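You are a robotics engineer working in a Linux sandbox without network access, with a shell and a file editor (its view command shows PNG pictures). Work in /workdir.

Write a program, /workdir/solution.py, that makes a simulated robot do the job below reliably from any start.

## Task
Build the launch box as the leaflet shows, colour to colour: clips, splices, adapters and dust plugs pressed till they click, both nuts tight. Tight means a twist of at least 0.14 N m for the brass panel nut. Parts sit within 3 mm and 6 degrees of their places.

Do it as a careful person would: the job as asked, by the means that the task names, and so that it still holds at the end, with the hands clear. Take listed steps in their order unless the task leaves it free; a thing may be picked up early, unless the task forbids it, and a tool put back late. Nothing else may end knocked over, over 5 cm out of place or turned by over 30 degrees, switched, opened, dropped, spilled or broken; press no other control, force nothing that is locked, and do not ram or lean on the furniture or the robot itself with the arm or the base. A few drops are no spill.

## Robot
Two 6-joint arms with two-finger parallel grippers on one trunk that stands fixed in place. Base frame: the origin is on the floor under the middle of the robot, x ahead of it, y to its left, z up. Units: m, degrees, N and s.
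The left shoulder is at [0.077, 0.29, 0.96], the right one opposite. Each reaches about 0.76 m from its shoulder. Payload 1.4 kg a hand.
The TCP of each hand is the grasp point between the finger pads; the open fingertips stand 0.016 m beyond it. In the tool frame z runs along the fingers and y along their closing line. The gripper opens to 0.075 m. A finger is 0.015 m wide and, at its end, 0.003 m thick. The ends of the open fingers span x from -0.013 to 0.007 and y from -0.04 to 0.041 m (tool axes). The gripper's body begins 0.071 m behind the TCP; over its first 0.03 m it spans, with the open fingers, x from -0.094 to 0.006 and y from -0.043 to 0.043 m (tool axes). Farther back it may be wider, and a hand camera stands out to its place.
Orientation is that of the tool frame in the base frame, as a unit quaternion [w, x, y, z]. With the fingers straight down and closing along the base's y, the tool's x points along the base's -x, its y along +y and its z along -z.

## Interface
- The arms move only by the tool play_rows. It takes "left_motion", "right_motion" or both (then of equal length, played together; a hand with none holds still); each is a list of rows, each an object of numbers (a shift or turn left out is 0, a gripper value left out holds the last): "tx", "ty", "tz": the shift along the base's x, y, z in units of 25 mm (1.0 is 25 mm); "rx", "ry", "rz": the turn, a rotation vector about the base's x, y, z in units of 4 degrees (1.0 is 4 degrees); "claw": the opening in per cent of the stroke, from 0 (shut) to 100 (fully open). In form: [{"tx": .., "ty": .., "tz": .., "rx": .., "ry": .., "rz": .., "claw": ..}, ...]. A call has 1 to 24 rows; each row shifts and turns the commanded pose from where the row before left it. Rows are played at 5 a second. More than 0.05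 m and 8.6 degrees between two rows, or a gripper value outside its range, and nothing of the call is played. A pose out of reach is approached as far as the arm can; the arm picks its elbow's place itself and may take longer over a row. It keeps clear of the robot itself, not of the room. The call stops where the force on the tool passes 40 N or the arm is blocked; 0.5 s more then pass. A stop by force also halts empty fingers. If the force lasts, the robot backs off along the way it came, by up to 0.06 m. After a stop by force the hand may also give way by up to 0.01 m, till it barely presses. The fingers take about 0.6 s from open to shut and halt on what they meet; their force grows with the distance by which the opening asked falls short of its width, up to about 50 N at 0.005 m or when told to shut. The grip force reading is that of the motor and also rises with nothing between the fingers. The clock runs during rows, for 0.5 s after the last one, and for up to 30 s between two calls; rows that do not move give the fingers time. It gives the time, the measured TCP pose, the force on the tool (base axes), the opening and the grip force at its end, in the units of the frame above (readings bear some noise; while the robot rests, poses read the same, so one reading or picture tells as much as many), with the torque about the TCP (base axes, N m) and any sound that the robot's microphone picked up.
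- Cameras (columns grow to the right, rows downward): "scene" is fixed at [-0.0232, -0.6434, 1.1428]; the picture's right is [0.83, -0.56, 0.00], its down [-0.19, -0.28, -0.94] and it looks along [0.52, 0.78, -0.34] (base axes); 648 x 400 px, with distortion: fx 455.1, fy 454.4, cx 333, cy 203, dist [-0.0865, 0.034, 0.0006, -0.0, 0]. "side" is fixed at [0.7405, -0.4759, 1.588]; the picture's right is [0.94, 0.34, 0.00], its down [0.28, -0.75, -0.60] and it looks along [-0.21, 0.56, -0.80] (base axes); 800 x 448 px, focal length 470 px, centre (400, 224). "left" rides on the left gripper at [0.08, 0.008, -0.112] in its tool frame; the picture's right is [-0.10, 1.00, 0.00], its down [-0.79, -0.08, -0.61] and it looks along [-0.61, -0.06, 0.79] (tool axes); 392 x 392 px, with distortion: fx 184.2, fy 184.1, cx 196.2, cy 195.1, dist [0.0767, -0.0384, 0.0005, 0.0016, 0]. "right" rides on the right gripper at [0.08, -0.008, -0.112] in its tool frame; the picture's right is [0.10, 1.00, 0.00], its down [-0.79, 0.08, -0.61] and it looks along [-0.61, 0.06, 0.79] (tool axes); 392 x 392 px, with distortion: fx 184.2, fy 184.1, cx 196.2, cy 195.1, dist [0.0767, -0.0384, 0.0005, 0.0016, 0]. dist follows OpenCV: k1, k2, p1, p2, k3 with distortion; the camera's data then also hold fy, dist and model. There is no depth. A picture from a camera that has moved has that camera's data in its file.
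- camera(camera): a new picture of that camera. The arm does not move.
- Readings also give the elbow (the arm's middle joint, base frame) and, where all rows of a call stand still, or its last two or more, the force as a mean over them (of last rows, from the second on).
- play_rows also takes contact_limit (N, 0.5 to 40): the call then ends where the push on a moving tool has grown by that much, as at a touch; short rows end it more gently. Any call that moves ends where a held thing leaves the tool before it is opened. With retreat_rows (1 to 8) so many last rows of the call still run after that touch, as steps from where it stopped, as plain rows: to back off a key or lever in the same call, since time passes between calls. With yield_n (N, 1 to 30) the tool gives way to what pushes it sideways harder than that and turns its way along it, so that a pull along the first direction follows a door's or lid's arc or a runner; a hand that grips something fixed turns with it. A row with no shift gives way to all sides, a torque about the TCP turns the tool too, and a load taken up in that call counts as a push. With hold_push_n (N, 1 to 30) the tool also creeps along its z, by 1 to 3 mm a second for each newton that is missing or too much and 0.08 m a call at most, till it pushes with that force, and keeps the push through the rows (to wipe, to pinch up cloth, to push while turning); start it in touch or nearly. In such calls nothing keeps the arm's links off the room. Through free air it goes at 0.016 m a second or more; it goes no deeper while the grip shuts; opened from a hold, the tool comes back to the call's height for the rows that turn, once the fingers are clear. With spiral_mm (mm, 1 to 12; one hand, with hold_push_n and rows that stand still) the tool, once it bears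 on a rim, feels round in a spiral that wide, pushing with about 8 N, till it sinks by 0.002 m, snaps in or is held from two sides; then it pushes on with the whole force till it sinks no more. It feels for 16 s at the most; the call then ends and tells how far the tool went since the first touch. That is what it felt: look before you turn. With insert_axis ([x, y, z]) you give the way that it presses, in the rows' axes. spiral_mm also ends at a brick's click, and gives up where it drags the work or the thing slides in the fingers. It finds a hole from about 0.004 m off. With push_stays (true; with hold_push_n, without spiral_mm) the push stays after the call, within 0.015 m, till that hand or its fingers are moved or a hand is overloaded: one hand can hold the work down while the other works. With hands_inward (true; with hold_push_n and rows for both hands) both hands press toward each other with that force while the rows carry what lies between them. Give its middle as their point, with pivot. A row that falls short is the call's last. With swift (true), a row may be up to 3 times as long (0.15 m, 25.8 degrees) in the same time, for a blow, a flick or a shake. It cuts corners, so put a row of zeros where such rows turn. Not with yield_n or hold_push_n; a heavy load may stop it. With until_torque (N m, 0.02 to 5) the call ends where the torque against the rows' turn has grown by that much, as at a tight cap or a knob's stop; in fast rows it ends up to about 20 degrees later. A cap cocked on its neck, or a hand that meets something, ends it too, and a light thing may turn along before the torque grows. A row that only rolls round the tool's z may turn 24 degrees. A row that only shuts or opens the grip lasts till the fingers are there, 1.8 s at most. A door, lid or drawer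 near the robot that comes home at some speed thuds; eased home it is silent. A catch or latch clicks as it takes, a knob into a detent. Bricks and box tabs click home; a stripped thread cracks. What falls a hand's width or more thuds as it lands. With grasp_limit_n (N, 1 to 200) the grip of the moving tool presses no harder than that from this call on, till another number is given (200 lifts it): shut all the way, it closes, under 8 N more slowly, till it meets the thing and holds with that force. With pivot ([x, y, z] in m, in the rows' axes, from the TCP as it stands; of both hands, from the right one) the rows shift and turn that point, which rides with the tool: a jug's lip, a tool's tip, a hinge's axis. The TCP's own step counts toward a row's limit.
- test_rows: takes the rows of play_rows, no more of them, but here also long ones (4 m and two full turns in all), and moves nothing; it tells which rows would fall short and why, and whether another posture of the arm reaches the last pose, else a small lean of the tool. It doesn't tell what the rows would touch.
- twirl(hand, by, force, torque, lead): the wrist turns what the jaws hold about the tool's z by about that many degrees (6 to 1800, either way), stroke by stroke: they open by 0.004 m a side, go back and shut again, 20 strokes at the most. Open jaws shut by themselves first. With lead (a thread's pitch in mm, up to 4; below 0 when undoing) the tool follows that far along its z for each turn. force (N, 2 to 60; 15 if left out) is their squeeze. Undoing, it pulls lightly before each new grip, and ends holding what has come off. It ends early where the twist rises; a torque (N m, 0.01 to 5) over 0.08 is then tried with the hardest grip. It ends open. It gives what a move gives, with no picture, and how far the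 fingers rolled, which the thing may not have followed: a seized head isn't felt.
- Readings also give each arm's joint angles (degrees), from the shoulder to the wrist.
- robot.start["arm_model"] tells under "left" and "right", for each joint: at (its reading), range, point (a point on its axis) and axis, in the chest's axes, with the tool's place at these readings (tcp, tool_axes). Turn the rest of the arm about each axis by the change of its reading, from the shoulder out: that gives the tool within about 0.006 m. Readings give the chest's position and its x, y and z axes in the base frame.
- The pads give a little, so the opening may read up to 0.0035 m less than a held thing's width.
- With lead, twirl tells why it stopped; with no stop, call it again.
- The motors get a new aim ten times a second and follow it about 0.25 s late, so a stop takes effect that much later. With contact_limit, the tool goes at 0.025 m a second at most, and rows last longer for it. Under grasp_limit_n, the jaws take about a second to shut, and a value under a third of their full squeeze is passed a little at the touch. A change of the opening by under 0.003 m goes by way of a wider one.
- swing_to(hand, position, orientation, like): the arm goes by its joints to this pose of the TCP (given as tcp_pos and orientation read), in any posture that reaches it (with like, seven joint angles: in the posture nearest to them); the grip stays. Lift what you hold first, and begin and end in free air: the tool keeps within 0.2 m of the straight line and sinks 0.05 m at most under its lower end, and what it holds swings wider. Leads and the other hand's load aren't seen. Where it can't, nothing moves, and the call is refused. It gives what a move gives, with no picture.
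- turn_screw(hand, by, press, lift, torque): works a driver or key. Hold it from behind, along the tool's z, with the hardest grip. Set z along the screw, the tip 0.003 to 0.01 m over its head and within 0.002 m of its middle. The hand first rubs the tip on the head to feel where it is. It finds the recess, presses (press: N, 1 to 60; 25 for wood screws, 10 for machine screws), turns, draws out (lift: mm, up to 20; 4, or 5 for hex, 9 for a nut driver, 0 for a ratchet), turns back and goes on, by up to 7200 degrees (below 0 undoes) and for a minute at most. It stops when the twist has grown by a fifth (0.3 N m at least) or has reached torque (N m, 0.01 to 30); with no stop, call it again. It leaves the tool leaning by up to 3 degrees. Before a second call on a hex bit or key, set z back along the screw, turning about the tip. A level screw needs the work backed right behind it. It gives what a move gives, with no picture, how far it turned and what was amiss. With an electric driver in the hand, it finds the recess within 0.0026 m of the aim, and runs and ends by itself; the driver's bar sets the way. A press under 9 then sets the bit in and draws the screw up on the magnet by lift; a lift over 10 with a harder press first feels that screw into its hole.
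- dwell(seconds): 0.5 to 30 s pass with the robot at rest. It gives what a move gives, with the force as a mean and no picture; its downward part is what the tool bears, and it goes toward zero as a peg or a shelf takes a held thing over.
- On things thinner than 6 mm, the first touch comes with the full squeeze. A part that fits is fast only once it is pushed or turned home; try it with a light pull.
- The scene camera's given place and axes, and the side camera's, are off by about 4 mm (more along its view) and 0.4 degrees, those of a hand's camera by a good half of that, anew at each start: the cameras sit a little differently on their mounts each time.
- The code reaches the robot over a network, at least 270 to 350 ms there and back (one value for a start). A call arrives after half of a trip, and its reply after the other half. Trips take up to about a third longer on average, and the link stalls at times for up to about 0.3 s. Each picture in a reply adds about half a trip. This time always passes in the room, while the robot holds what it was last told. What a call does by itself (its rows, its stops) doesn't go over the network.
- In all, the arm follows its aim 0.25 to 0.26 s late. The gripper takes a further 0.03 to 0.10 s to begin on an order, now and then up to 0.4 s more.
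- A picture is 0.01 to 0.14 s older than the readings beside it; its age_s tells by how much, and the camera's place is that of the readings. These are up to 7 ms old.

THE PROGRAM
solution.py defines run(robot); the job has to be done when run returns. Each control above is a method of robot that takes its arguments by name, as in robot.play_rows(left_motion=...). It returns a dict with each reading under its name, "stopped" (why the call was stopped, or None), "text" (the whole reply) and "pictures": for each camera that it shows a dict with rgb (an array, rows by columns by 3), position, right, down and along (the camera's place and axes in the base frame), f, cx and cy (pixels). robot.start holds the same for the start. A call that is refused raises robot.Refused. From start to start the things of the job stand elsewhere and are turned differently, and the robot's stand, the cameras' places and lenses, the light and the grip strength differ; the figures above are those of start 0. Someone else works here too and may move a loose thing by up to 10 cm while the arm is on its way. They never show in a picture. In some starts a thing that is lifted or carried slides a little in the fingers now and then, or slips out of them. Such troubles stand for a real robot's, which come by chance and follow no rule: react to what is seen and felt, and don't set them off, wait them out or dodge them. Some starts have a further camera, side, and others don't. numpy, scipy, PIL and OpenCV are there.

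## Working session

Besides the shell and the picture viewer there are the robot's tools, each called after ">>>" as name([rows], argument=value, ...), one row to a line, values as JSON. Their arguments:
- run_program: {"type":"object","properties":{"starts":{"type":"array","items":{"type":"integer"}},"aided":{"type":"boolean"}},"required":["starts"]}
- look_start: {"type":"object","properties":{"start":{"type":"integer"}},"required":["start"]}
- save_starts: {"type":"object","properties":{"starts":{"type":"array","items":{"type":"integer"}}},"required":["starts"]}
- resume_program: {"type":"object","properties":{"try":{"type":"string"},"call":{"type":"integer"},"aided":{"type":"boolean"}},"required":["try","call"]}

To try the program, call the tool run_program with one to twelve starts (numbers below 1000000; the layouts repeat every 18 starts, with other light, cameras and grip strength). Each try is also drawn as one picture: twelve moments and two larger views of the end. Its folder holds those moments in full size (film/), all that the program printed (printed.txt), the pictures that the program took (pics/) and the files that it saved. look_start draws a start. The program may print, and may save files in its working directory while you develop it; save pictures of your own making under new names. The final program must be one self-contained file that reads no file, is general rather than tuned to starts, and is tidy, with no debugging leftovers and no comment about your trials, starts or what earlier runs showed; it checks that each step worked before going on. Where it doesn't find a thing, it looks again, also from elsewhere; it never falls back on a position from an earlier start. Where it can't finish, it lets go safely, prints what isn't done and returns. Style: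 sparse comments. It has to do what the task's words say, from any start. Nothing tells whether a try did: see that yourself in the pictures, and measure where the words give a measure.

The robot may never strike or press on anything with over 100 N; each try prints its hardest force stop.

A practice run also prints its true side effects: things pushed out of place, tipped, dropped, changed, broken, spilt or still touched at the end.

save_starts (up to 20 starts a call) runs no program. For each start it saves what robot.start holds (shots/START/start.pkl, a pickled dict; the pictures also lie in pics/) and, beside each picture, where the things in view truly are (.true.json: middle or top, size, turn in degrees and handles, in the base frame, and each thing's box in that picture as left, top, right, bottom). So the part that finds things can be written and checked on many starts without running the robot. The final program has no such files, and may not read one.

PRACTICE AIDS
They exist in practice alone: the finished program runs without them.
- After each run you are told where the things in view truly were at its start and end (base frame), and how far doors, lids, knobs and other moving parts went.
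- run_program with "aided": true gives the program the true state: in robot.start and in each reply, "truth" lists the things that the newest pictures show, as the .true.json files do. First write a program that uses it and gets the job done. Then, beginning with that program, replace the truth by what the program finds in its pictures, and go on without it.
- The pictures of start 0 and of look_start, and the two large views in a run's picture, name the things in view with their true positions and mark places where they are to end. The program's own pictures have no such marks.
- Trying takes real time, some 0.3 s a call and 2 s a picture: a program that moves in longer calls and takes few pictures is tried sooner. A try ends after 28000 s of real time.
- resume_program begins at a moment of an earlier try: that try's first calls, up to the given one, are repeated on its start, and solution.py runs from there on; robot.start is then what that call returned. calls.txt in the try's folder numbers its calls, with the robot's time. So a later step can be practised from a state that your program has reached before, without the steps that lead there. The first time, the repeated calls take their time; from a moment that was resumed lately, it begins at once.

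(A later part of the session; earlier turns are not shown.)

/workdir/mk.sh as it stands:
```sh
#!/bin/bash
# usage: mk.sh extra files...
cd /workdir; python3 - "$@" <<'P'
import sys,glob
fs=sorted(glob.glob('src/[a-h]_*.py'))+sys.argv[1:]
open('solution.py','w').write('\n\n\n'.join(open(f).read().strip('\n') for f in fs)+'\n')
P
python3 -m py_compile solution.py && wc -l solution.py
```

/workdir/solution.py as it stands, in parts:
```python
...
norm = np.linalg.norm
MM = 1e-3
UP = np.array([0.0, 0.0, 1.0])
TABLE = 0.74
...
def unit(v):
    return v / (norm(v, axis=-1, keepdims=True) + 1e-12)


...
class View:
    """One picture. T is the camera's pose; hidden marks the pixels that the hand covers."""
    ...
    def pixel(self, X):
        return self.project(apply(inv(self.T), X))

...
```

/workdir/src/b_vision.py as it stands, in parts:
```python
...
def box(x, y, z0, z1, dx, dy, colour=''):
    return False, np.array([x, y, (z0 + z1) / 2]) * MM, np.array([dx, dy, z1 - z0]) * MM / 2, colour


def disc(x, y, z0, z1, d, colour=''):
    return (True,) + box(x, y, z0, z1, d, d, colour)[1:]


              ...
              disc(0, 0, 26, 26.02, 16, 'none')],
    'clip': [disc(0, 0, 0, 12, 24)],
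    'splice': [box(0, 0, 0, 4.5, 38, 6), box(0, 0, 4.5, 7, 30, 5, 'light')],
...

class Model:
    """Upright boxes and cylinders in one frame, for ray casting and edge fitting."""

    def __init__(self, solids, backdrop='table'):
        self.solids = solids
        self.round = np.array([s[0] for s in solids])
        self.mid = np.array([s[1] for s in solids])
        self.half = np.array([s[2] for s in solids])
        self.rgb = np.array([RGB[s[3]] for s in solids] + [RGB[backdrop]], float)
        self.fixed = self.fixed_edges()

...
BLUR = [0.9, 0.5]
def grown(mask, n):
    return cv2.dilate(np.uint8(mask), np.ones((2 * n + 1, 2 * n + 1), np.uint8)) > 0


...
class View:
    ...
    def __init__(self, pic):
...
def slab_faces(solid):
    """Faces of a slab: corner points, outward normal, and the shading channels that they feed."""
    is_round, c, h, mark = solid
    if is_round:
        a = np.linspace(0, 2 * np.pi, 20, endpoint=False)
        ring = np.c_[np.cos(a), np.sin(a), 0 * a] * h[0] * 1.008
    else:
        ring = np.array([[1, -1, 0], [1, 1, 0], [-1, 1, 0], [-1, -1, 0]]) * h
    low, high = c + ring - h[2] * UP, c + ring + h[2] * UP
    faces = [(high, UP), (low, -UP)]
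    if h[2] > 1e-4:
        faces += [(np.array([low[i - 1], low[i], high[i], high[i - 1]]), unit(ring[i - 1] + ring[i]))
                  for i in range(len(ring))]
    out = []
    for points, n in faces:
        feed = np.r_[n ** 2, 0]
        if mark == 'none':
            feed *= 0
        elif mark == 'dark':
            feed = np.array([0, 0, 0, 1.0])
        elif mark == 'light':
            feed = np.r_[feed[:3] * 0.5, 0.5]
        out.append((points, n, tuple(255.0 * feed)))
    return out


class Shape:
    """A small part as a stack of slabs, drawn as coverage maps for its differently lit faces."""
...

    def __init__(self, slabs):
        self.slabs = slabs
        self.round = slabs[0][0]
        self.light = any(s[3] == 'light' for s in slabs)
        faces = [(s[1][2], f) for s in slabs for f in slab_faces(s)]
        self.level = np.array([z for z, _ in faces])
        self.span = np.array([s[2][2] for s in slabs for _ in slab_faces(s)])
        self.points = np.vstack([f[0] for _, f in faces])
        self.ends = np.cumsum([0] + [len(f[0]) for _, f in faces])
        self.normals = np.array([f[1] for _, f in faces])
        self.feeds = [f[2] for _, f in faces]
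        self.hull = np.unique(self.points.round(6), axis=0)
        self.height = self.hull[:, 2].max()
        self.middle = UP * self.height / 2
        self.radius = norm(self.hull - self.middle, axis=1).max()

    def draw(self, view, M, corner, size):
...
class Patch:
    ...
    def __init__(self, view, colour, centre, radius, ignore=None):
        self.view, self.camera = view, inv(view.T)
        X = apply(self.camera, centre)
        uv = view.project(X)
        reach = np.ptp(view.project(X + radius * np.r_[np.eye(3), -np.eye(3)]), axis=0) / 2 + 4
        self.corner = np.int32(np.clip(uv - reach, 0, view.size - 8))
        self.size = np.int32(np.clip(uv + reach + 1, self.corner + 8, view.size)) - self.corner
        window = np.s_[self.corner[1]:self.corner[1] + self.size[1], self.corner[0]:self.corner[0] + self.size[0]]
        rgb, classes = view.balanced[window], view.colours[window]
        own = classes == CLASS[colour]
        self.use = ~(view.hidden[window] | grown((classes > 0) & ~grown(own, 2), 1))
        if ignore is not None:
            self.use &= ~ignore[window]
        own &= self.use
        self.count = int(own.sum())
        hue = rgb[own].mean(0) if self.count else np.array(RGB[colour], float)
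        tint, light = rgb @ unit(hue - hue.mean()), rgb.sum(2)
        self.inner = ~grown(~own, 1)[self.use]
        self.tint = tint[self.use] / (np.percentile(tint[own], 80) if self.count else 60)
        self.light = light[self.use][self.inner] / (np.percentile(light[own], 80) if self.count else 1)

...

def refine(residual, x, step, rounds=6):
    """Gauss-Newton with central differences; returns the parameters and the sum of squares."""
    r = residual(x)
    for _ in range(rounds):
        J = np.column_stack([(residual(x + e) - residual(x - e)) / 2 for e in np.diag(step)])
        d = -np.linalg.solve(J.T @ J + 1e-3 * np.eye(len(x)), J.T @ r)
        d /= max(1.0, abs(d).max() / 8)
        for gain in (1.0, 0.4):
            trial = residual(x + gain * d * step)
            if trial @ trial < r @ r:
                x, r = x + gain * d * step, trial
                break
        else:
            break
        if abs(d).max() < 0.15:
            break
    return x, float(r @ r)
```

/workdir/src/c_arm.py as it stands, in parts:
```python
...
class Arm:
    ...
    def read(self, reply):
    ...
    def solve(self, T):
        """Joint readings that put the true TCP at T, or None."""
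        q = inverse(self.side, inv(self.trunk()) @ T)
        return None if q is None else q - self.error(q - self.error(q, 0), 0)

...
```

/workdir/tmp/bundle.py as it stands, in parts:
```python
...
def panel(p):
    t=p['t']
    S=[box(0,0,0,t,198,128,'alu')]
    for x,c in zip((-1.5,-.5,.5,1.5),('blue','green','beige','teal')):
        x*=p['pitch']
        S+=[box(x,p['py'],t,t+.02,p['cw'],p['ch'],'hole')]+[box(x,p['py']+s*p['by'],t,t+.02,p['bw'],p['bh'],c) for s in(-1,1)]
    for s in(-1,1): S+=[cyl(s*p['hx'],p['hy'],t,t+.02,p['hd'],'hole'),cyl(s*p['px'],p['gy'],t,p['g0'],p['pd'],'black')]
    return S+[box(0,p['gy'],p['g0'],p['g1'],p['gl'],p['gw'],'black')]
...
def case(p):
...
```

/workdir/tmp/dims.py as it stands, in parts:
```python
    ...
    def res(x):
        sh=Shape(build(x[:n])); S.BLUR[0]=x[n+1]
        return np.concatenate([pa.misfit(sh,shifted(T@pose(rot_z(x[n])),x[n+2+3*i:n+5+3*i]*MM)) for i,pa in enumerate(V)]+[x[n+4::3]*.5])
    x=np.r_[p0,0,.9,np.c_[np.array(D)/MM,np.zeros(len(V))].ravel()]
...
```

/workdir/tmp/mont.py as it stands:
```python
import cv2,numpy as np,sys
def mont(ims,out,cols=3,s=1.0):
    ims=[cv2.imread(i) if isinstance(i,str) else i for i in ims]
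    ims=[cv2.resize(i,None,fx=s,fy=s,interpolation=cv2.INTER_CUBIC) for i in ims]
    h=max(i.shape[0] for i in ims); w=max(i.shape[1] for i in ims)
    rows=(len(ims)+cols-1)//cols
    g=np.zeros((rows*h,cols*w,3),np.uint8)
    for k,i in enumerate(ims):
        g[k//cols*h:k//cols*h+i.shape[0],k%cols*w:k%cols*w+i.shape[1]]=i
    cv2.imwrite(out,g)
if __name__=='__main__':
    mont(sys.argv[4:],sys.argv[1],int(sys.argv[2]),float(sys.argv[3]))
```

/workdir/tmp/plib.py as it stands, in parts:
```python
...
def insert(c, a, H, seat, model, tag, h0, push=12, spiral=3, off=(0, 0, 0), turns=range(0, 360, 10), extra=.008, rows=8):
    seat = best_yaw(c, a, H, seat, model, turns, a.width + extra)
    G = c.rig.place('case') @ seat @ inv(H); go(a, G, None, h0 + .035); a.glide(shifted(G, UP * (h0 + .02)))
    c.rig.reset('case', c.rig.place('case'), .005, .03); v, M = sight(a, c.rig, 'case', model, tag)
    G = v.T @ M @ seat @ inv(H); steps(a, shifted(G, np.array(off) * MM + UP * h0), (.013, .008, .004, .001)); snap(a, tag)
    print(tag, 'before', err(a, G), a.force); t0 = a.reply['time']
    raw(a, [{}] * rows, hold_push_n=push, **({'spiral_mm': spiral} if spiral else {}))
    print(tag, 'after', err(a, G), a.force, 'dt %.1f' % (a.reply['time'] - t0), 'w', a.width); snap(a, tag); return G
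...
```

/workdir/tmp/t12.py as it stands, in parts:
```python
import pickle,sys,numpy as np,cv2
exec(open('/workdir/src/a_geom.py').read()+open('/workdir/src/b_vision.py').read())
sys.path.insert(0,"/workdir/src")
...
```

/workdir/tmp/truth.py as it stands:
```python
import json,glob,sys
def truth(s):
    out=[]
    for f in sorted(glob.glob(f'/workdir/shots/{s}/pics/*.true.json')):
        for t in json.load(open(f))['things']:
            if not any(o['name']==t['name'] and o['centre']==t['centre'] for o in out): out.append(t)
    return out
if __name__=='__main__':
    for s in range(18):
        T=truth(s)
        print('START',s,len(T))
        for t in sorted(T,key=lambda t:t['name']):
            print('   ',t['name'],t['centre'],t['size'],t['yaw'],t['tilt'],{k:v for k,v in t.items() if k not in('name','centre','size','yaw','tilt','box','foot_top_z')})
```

View /workdir/tmp/a.png

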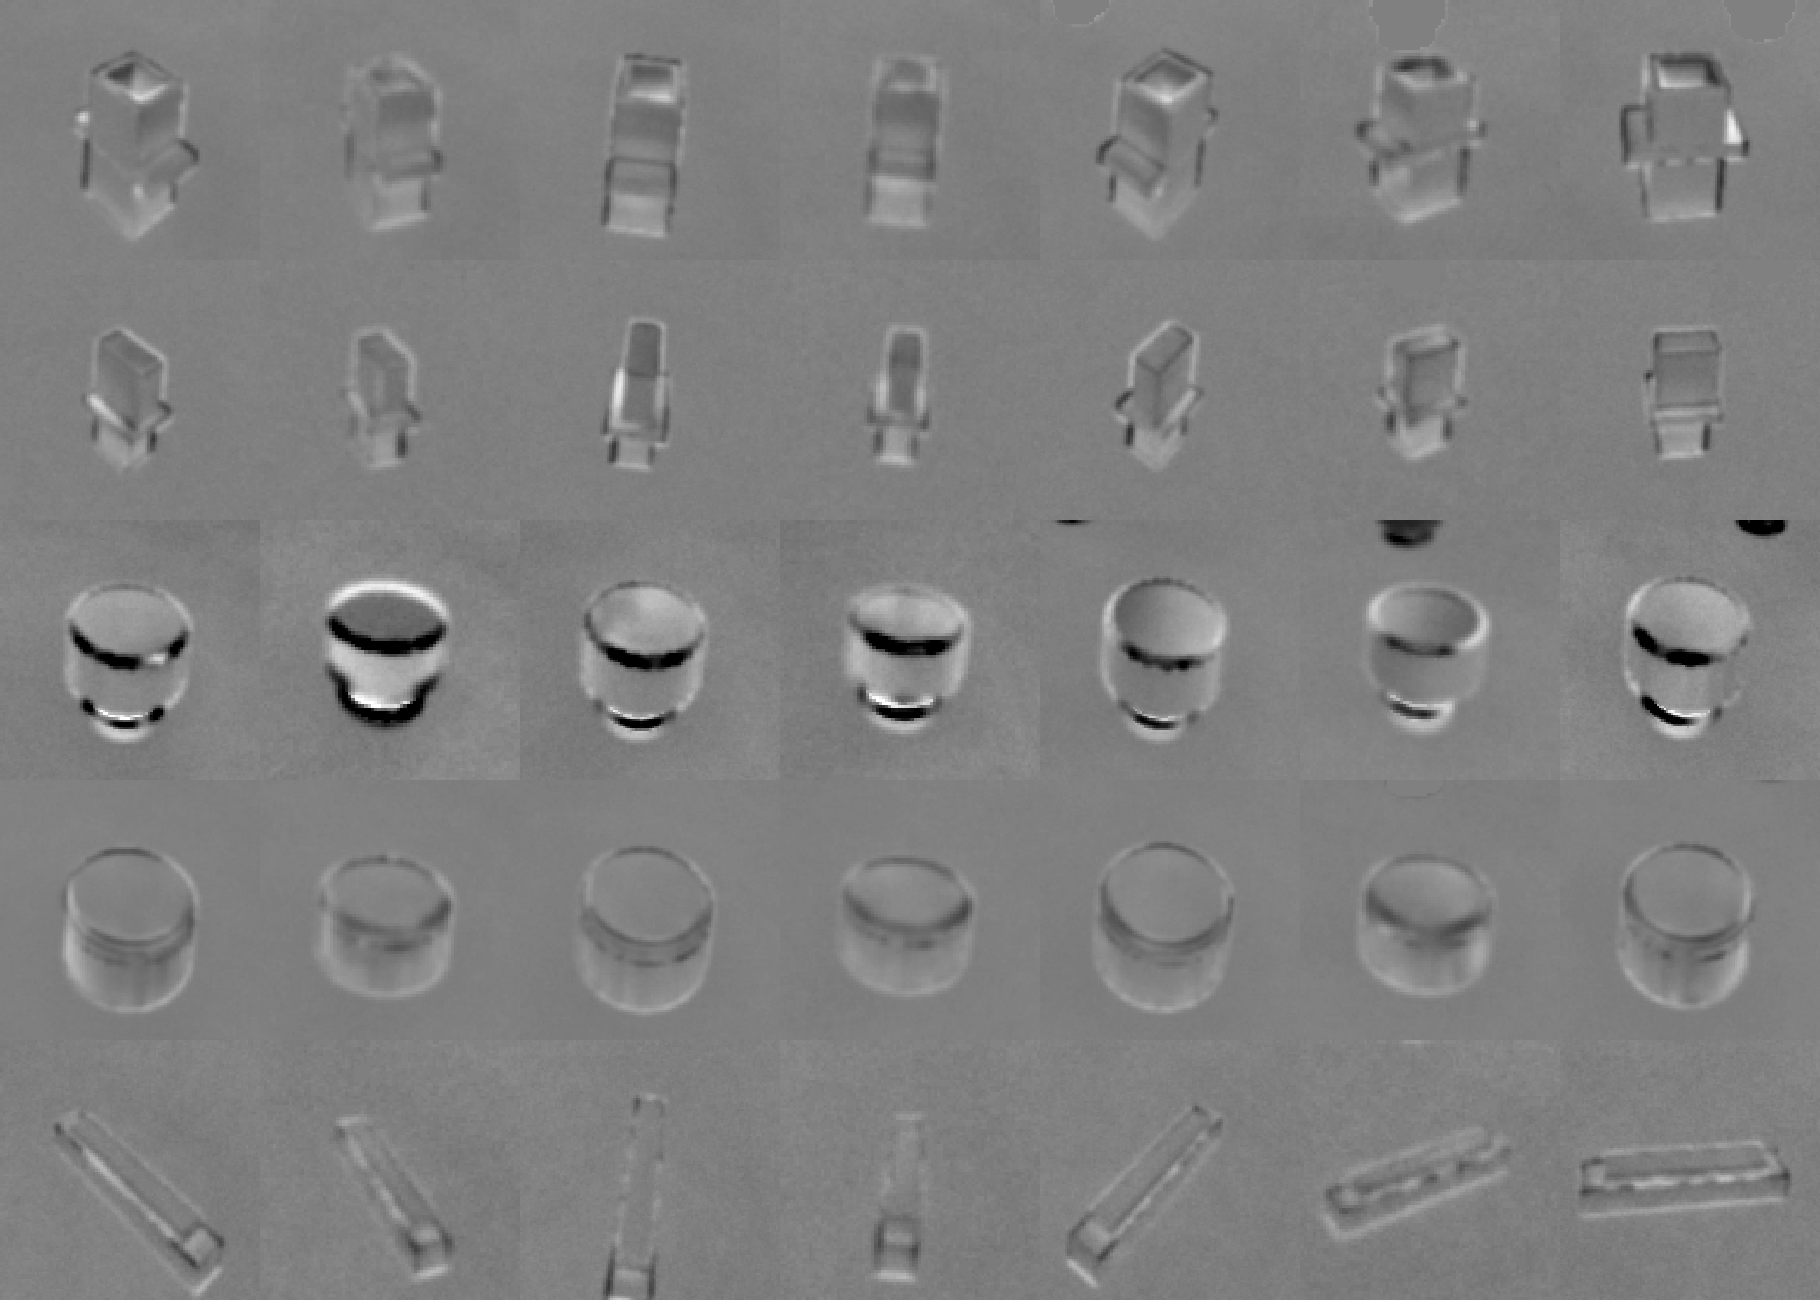

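```bash
cd /workdir; python3 - <<'P'
import pickle,sys,cv2,numpy as np
sys.path.insert(0,'/workdir')
from solution import *
np.set_printoptions(precision=2,suppress=True,linewidth=220)
L=pickle.load(open('/workdir/runs/015_start12/log.pkl','rb'))
for i,name,z,half in((75,'clip',6,12),(76,'clip',6,12),(15,'blue panel',20,5.5),(16,'blue panel',20,5.5)):
    l=L[i]; v=View(l['pic']); v.T=l['T']
    t=min((t for t in l['truth'] if name in t['name']),key=lambda t:norm(np.array(t['centre'][:2])-[.47,-.47])); c=np.r_[t['centre'][:2],TABLE+z*MM]
    side=unit(np.cross(c-v.T[:3,3],UP)); u=v.pixel(c); e=v.pixel(c+np.outer([-1,1],side)*half*MM); print(i,'expected',e[:,0],np.ptp(e[:,0]))
    r=v.rgb[int(round(u[1]))]; Y=r@[.299,.587,.114]; C=(r[:,0] if name=='clip' else r[:,2])-Y
    for x in np.sort(np.int32(e[:,0]+.5)): print('  x',np.arange(x-5,x+6)); print('  Y',Y[x-5:x+6].round().astype(int)); print('  C',C[x-5:x+6].round().astype(int))
P
```

```text
75 expected [222.68 169.22] 53.46020613611236
  x [164 165 166 167 168 169 170 171 172 173 174]
  Y [82 84 83 79 79 79 80 75 76 78 82]
  C [ -1  -1  -1   1   6  25  57  88 104 108 111]
  x [218 219 220 221 222 223 224 225 226 227 228]
  Y [80 73 71 71 69 68 59 55 55 55 56]
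  C [105 101  98  95  90  77  54  27   9   2   0]
76 expected [214.17 174.25] 39.91248668542471
  x [169 170 171 172 173 174 175 176 177 178 179]
  Y [80 76 76 75 72 73 82 75 75 76 72]
  C [ -2   0  -1   0   7  27  62  92 106 109 109]
  x [209 210 211 212 213 214 215 216 217 218 219]
  Y [74 73 76 74 56 44 57 45 47 49 50]
  C [97 96 92 84 71 55 37 18  5  2  1]
15 expected [204.63 180.18] 24.44065168617155
  x [175 176 177 178 179 180 181 182 183 184 185]
  Y [89 87 87 88 88 86 77 77 62 54 40]
  C [  1   2   1   4  22  56  90 106 106  95  81]
  x [200 201 202 203 204 205 206 207 208 209 210]
  Y [69 79 86 87 84 80 79 73 77 81 80]
  C [ 98 101 104 109 112 112 107  88  54  21   4]
16 expected [198.22 179.87] 18.349943662681966
  x [175 176 177 178 179 180 181 182 183 184 185]
  Y [70 68 68 69 70 62 61 60 58 59 62]
  C [ 1  1  1  5 24 56 81 91 92 91 93]
  x [193 194 195 196 197 198 199 200 201 202 203]
  Y [50 50 49 50 51 48 47 51 56 56 56]
  C [90 90 92 91 92 91 83 60 29  9  2]
```

```bash
cd /workdir; python3 - <<'P'
s=open('src/b_vision.py').read()
i=s.index("        tint, light = rgb @ unit(hue"); j=s.index('def refine(')
s=s[:i]+'''        tint, light = rgb @ unit(hue - hue.mean()), rgb @ [0.299, 0.587, 0.114]
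        self.inner = ~grown(~own, 1)
        self.tint = tint[self.use] / (np.percentile(tint[own], 80) if self.count else 60)
        self.light = np.float32(light / (np.percentile(light[own], 65) if self.count else 100))

    def misfit(self, shape, T):
        """Residuals of the part at T: its outline in the blurred colour, its faces in the brightness."""
        faces = cv2.GaussianBlur(shape.draw(self.view, self.camera @ T, self.corner, self.size), (3, 3), 0.45)
        cover = faces.sum(2)
        solid = cover ** 6 * self.use + 1e-6
        around = cv2.GaussianBlur(solid * self.light, (5, 5), 0.8) / cv2.GaussianBlur(solid, (5, 5), 0.8)
        lit = cover * (solid * self.light + (1 - solid) * around)
        B = cv2.GaussianBlur(np.dstack([cover, faces[..., 3], lit]), (7, 7), BLUR[0])[self.use]
        expect = np.array([0.9, 0, 0] if shape.light else [0.2, 0, 0.75])
        a = np.linalg.solve(B.T @ B + 3 * np.eye(3), B.T @ self.tint + 3 * expect)
        a *= max(1.0, 0.7 / max(a[0] + a[2], 0.1))
        C, light = faces[self.inner], self.light[self.inner]
        expect = np.r_[0.6 + 0.45 * T[2, :3] ** 2, 1.3 if shape.light else 0.4]
        b = np.linalg.solve(C.T @ C + np.eye(4), C.T @ light + expect)
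        b[3] = max(b[3], 1.5 * b[:3].mean()) if shape.light else min(b[3], 0.8 * b[:3].mean())
        return np.r_[B @ a - self.tint, shape.matt * (C @ b - cover[self.inner] * light)]


'''+s[j:]
s=s.replace('''    def __init__(self, slabs):
        self.slabs = slabs
''','''    def __init__(self, slabs, matt=0.5):
        self.slabs, self.matt = slabs, matt
''')
s=s.replace('''        feed = np.r_[n ** 2, 0]
        if mark == 'none':
            feed *= 0
        elif mark == 'dark':
            feed = np.array([0, 0, 0, 1.0])
        elif mark == 'light':
            feed = np.r_[feed[:3] * 0.5, 0.5]
''','''        feed = np.r_[n ** 2, 0] * (mark != 'none')
        if mark == 'dark' or mark == 'light' and n[2] > 0:
            feed = np.array([0, 0, 0, 1.0])
''')
# painter's order: slabs far from the eye's height first, a slab's faces together
s=s.replace('''        faces = [(s[1][2], f) for s in slabs for f in slab_faces(s)]
        self.level = np.array([z for z, _ in faces])
        self.span = np.array([s[2][2] for s in slabs for _ in slab_faces(s)])
''','''        faces = [(s[1][2], f) for s in slabs for f in slab_faces(s)]
        self.level = np.array([z for z, _ in faces])
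        self.span = np.array([s[2][2] for s in slabs for _ in slab_faces(s)])
''')
open('src/b_vision.py','w').write(s)
s=open('tmp/dims.py').read()
i=s.index("K={"); j=s.index("ims=[]")
s=s[:i]+'''K={'adapter':('blue panel','blue',lambda p:[box(0,0,0,p[0],p[1],p[2]),box(0,0,p[0],p[3],p[8],p[9]),box(0,0,p[3],p[10],p[4],p[5]),box(0,0,p[10],p[10]+.02,p[6],p[7],'dark')],[11,12.8,10,13,13.4,11,10,7.6,22,11,26]),
 'plug':('green dust','green',lambda p:[box(0,0,0,p[0],p[1],p[2]),box(0,0,p[0],p[3],p[6],p[7]),box(0,0,p[3],p[8],p[4],p[5])],[8,9,7,10,10,5,13,11,21]),
 'nut':('nut','brass',lambda p:[disc(0,0,0,p[0],p[1]),disc(0,0,p[0],p[2],11),disc(0,0,p[2],p[3],p[4]),disc(0,0,p[3],p[3]+1.2,p[5])],[2,15,7,16.8,22,20]),
 'clip':('clip','red',lambda p:[disc(0,0,0,p[0],p[1]),disc(0,0,p[0],p[0]+1.2,p[2])],[10.5,24,22]),
 'splice':('splice','purple',lambda p:[box(0,0,0,p[0],p[1],p[2]),box(0,0,p[0],p[5],p[3],p[4],'light')],[5,38,6,30,4.5,7])}
'''+s[j:]
s=s.replace("sh=Shape(build(x[:n])); S.BLUR","sh=Shape(build(x[:n]),.5 if kind!='nut' else .05); S.BLUR").replace("+[x[n+4::3]*.5])","+[(lambda d:((d-d.mean(0))*1.5).ravel())(x[n+2:].reshape(-1,3))])")
open('tmp/dims.py','w').write(s)
P
./mk.sh; time python3 tmp/dims.py adapter plug nut clip splice
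```

```text
825 solution.py
adapter [11.   13.2  10.84 13.23 12.97 11.36  8.61  7.37 21.59 10.86 24.13] yaw -0.3459384765618019 blur 1.473842834274342 cost/px 0.012102398274516226
[[-1.36 -1.23 -0.94 -1.17 -1.08 -1.09 -0.97]
 [ 0.53  0.82  1.02  1.07  1.22  0.82  0.72]
 [-0.2  -0.37 -0.32 -0.3  -0.28  0.25  0.13]]
plug [ 7.5   8.96  7.07  8.82 11.38  5.63 12.94 10.62 19.73] yaw -0.13106618042647586 blur 1.1815048606525087 cost/px 0.007895592082300205
[[-0.16  0.32  0.06 -0.14 -0.01  0.06 -0.29]
 [ 1.26  1.96  1.71  1.34  1.66  1.57  1.6 ]
 [-1.05 -1.1  -0.65 -1.   -1.23 -1.2  -0.91]]
nut [ 1.12 15.55  7.2  16.32 20.89 18.1 ] yaw 2.5227113167349513 blur 1.1804266184522383 cost/px 0.021372968790189933
[[-0.1  -0.13  0.19  0.01 -0.26 -0.15 -0.18]
 [ 0.76  1.11  1.53  1.13  1.17  1.04  0.94]
 [-0.66 -0.82 -0.76 -0.87 -0.82 -0.93 -0.81]]
clip [10.29 23.6  21.91] yaw -6.157450970103351 blur 1.3160247992366247 cost/px 0.016910190076852218
[[-0.1   0.16 -0.16 -0.15 -0.21 -0.13 -0.11]
 [ 0.46  0.89  0.71  0.61  0.83  0.55  0.79]
 [-0.76 -1.   -0.98 -1.08 -0.85 -1.11 -1.  ]]
splice [ 4.46 37.75  6.28 30.06  5.38  5.93] yaw -0.1735703743805603 blur 1.1035590924538317 cost/px 0.008328515045170888
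[[-0.14 -0.27 -0.21 -0.45 -0.21 -0.07 -0.23]
 [ 1.07  1.31  1.35  1.01  2.12  1.09  0.77]
 [-0.5  -0.98 -0.62 -0.99 -0.69 -0.79 -0.94]]
real	0m32.327s
user	0m38.205s
sys	0m0.398s
```

View /workdir/tmp/a.png

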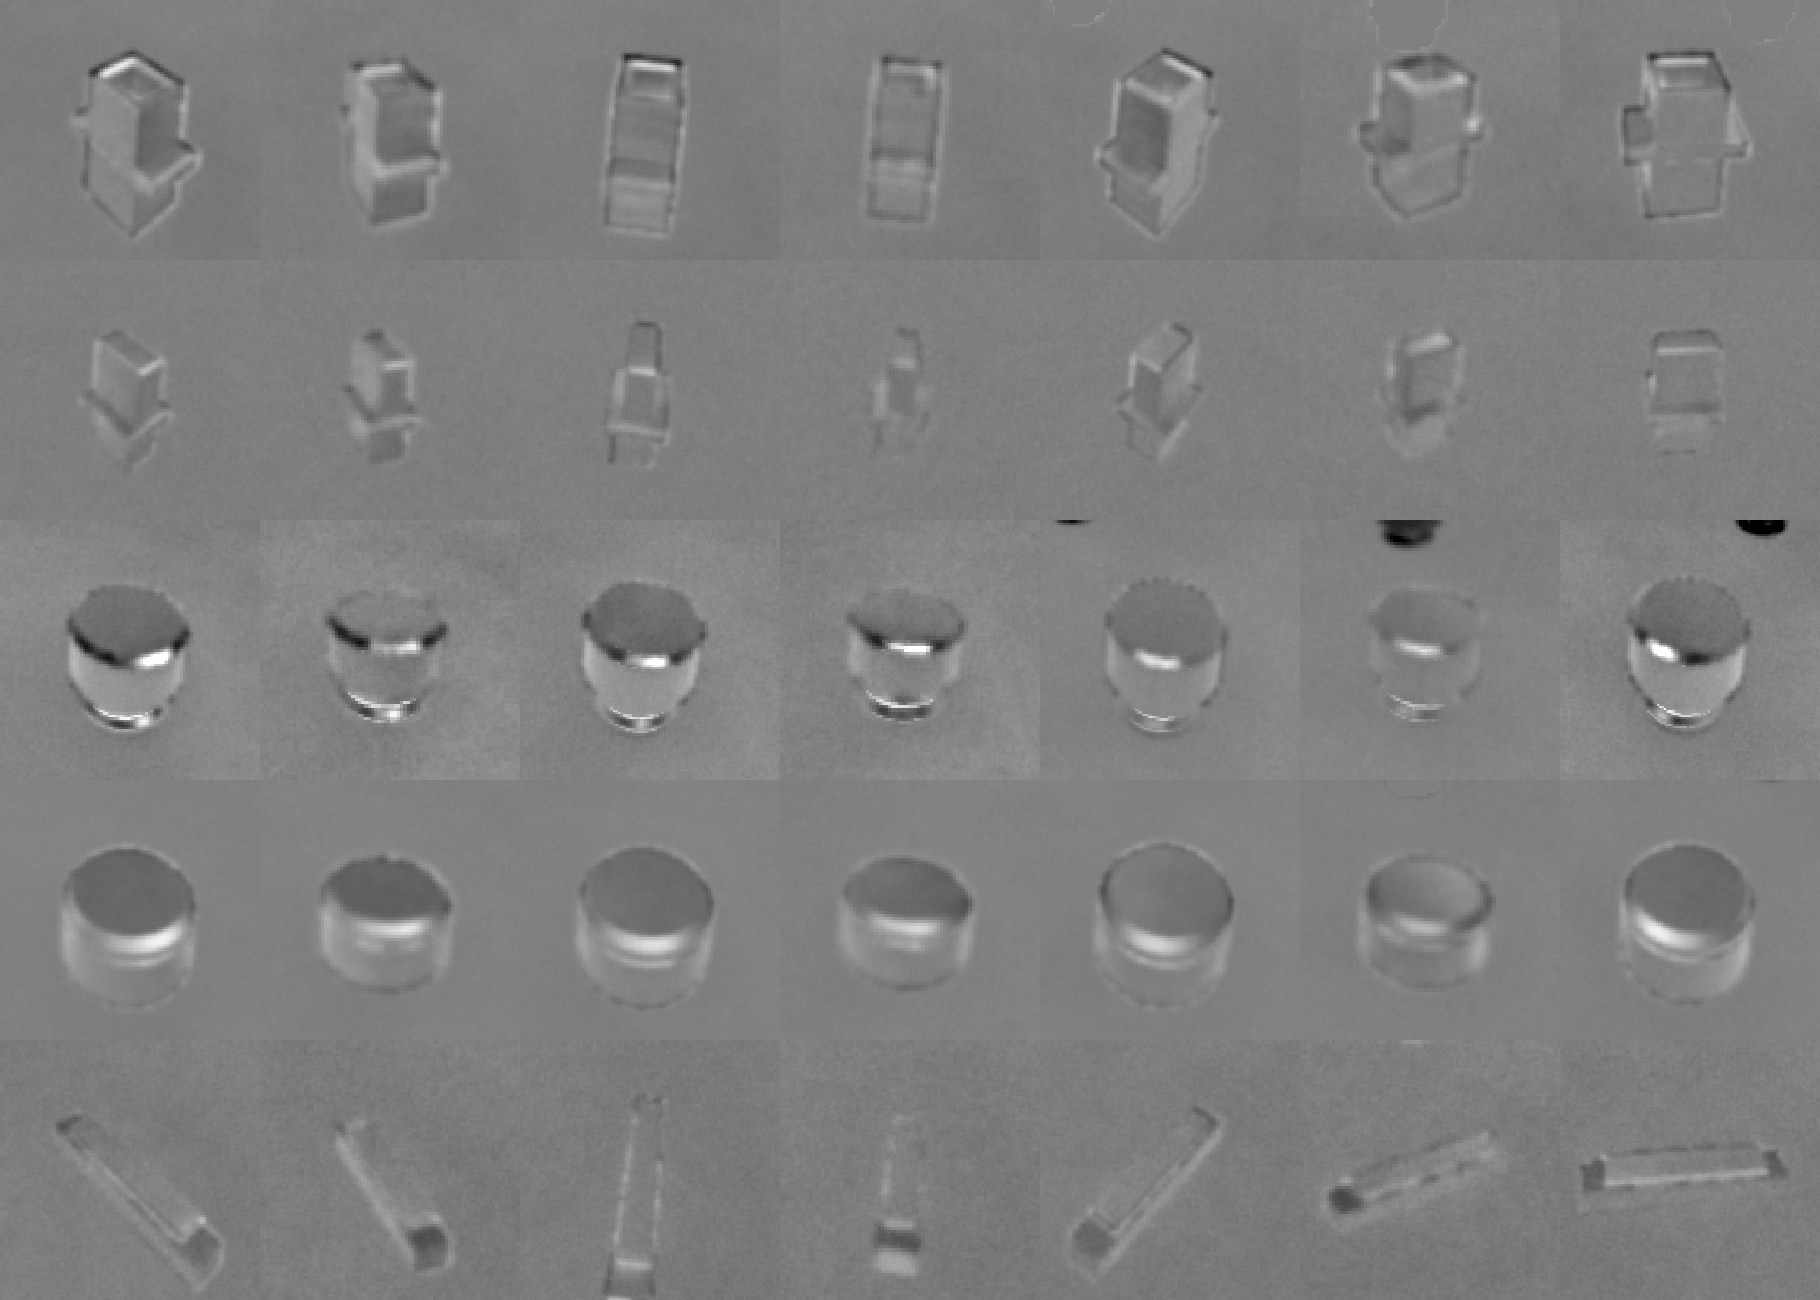

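```bash
cd /workdir; python3 - <<'P'
s=open('src/b_vision.py').read()
i=s.index("    'clip': [disc(0, 0, 0, 12, 24)],"); j=s.index("class Model:")
s=s[:i]+'''    'clip': [disc(0, 0, 0, 10.4, 23.7), disc(0, 0, 10.4, 11.7, 21.9)],
    'splice': [box(0, 0, 0, 4.7, 37.8, 6.1), box(0, 0, 4.7, 6.5, 30, 5.2, 'light')],
    'nut': [disc(0, 0, 0, 1.3, 15.5), disc(0, 0, 1.3, 7, 11), disc(0, 0, 7, 16.5, 21.2), disc(0, 0, 16.5, 17.7, 18.5)],
    'adapter': [box(0, 0, 0, 11, 13.2, 10.8), box(0, 0, 11, 13.4, 22, 10.9), box(0, 0, 13.4, 25.6, 13.1, 11.2),
                box(0, 0, 24.8, 24.82, 9, 7.2, 'dark')],
    'plug': [box(0, 0, 0, 8, 9, 7), box(0, 0, 8, 9.5, 13, 10.7), box(0, 0, 9.5, 20.3, 11.3, 5.7)],
}


'''+s[j:]
open('src/b_vision.py','w').write(s)
P
python3 - <<'P'
import sys; sys.path.insert(0,'/workdir/tmp')
from truth import truth
import numpy as np
for s in range(18):
    T=truth(s); o=[]
    for t in T:
        x,y=t['centre'][:2]; d=np.hypot(x-.06,abs(y)-.3); az=np.degrees(np.arctan2(y-np.sign(y)*.3,x-.06))
        if 'case' in t['name']: o.insert(0,'case(%.2f,%.2f,%d) dL %.2f'%(x,y,t['yaw'],np.hypot(x-.06,y-.3)))
        elif 'port' in t['name']: o.insert(1,'panel(%.2f,%.2f,%d) dL %.2f |'%(x,y,t['yaw'],np.hypot(x-.06,y-.3)))
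        elif d>.645: o.append('%s %.2f/%d'%(t['name'].split()[-1],d,(t['yaw']-az+90)%180-90))
    print(s,*o)
P
```

```text
0 case(0.59,0.08,-80) dL 0.57 panel(0.58,0.35,-135) dL 0.53 | adapter 0.69/31 adapter 0.70/-69
1 case(0.56,0.12,5) dL 0.53 panel(0.53,0.30,-176) dL 0.47 | adapter 0.68/22
2 case(0.55,0.07,2) dL 0.54 panel(0.54,0.31,-94) dL 0.48 |
3 case(0.56,0.09,-8) dL 0.54 panel(0.58,0.40,-66) dL 0.53 |
4 case(0.53,0.16,64) dL 0.49 panel(0.58,0.41,-159) dL 0.53 |
5 case(0.55,0.11,-89) dL 0.52 panel(0.58,0.44,-139) dL 0.54 | adapter 0.65/-71
6 case(0.55,0.18,-86) dL 0.50 panel(0.61,0.43,67) dL 0.57 | clip 0.65/-52 adapter 0.66/-4
7 case(0.50,0.20,-89) dL 0.45 panel(0.55,0.44,-5) dL 0.51 | plug 0.66/4
8 case(0.54,0.15,172) dL 0.50 panel(0.51,0.42,-178) dL 0.47 |
9 case(0.55,0.17,-91) dL 0.51 panel(0.74,0.48,-91) dL 0.71 | plug 0.70/53 plug 0.73/76
10 case(0.49,0.20,91) dL 0.44 panel(0.56,0.41,-3) dL 0.51 |
11 case(0.56,0.11,-90) dL 0.53 panel(0.60,0.37,92) dL 0.55 | clip 0.69/-70 adapter 0.66/11 adapter 0.66/-44 plug 0.66/-20
12 case(0.54,-0.05,-88) dL 0.60 panel(0.63,0.21,-93) dL 0.58 |
13 case(0.57,0.04,69) dL 0.57 panel(0.62,0.37,119) dL 0.56 |
14 case(0.55,0.15,-90) dL 0.51 panel(0.59,0.45,-52) dL 0.56 | splice 0.68/67 plug 0.66/-1
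15 case(0.51,0.21,-90) dL 0.45 panel(0.58,0.52,86) dL 0.57 |
16 case(0.63,0.04,-78) dL 0.63 panel(0.61,0.26,-171) dL 0.56 | nut 0.68/63
17 case(0.52,-0.04,-90) dL 0.57 panel(0.52,0.29,45) dL 0.46 |
```

```bash
cd /workdir; python3 - <<'P'
import cv2,glob,sys
sys.path.insert(0,'tmp')
from mont import mont
fs=sorted(glob.glob('runs/015_start12/film/*'))
print(fs[:30])
P
```

```text
['runs/015_start12/film/00_0s.png', 'runs/015_start12/film/01_27s.png', 'runs/015_start12/film/02_52s.png', 'runs/015_start12/film/03_88s.png', 'runs/015_start12/film/04_111s.png', 'runs/015_start12/film/05_138s.png', 'runs/015_start12/film/06_173s.png', 'runs/015_start12/film/07_217s.png', 'runs/015_start12/film/08_270s.png', 'runs/015_start12/film/09_372s.png', 'runs/015_start12/film/10_460s.png', 'runs/015_start12/film/11_544s.png']
```

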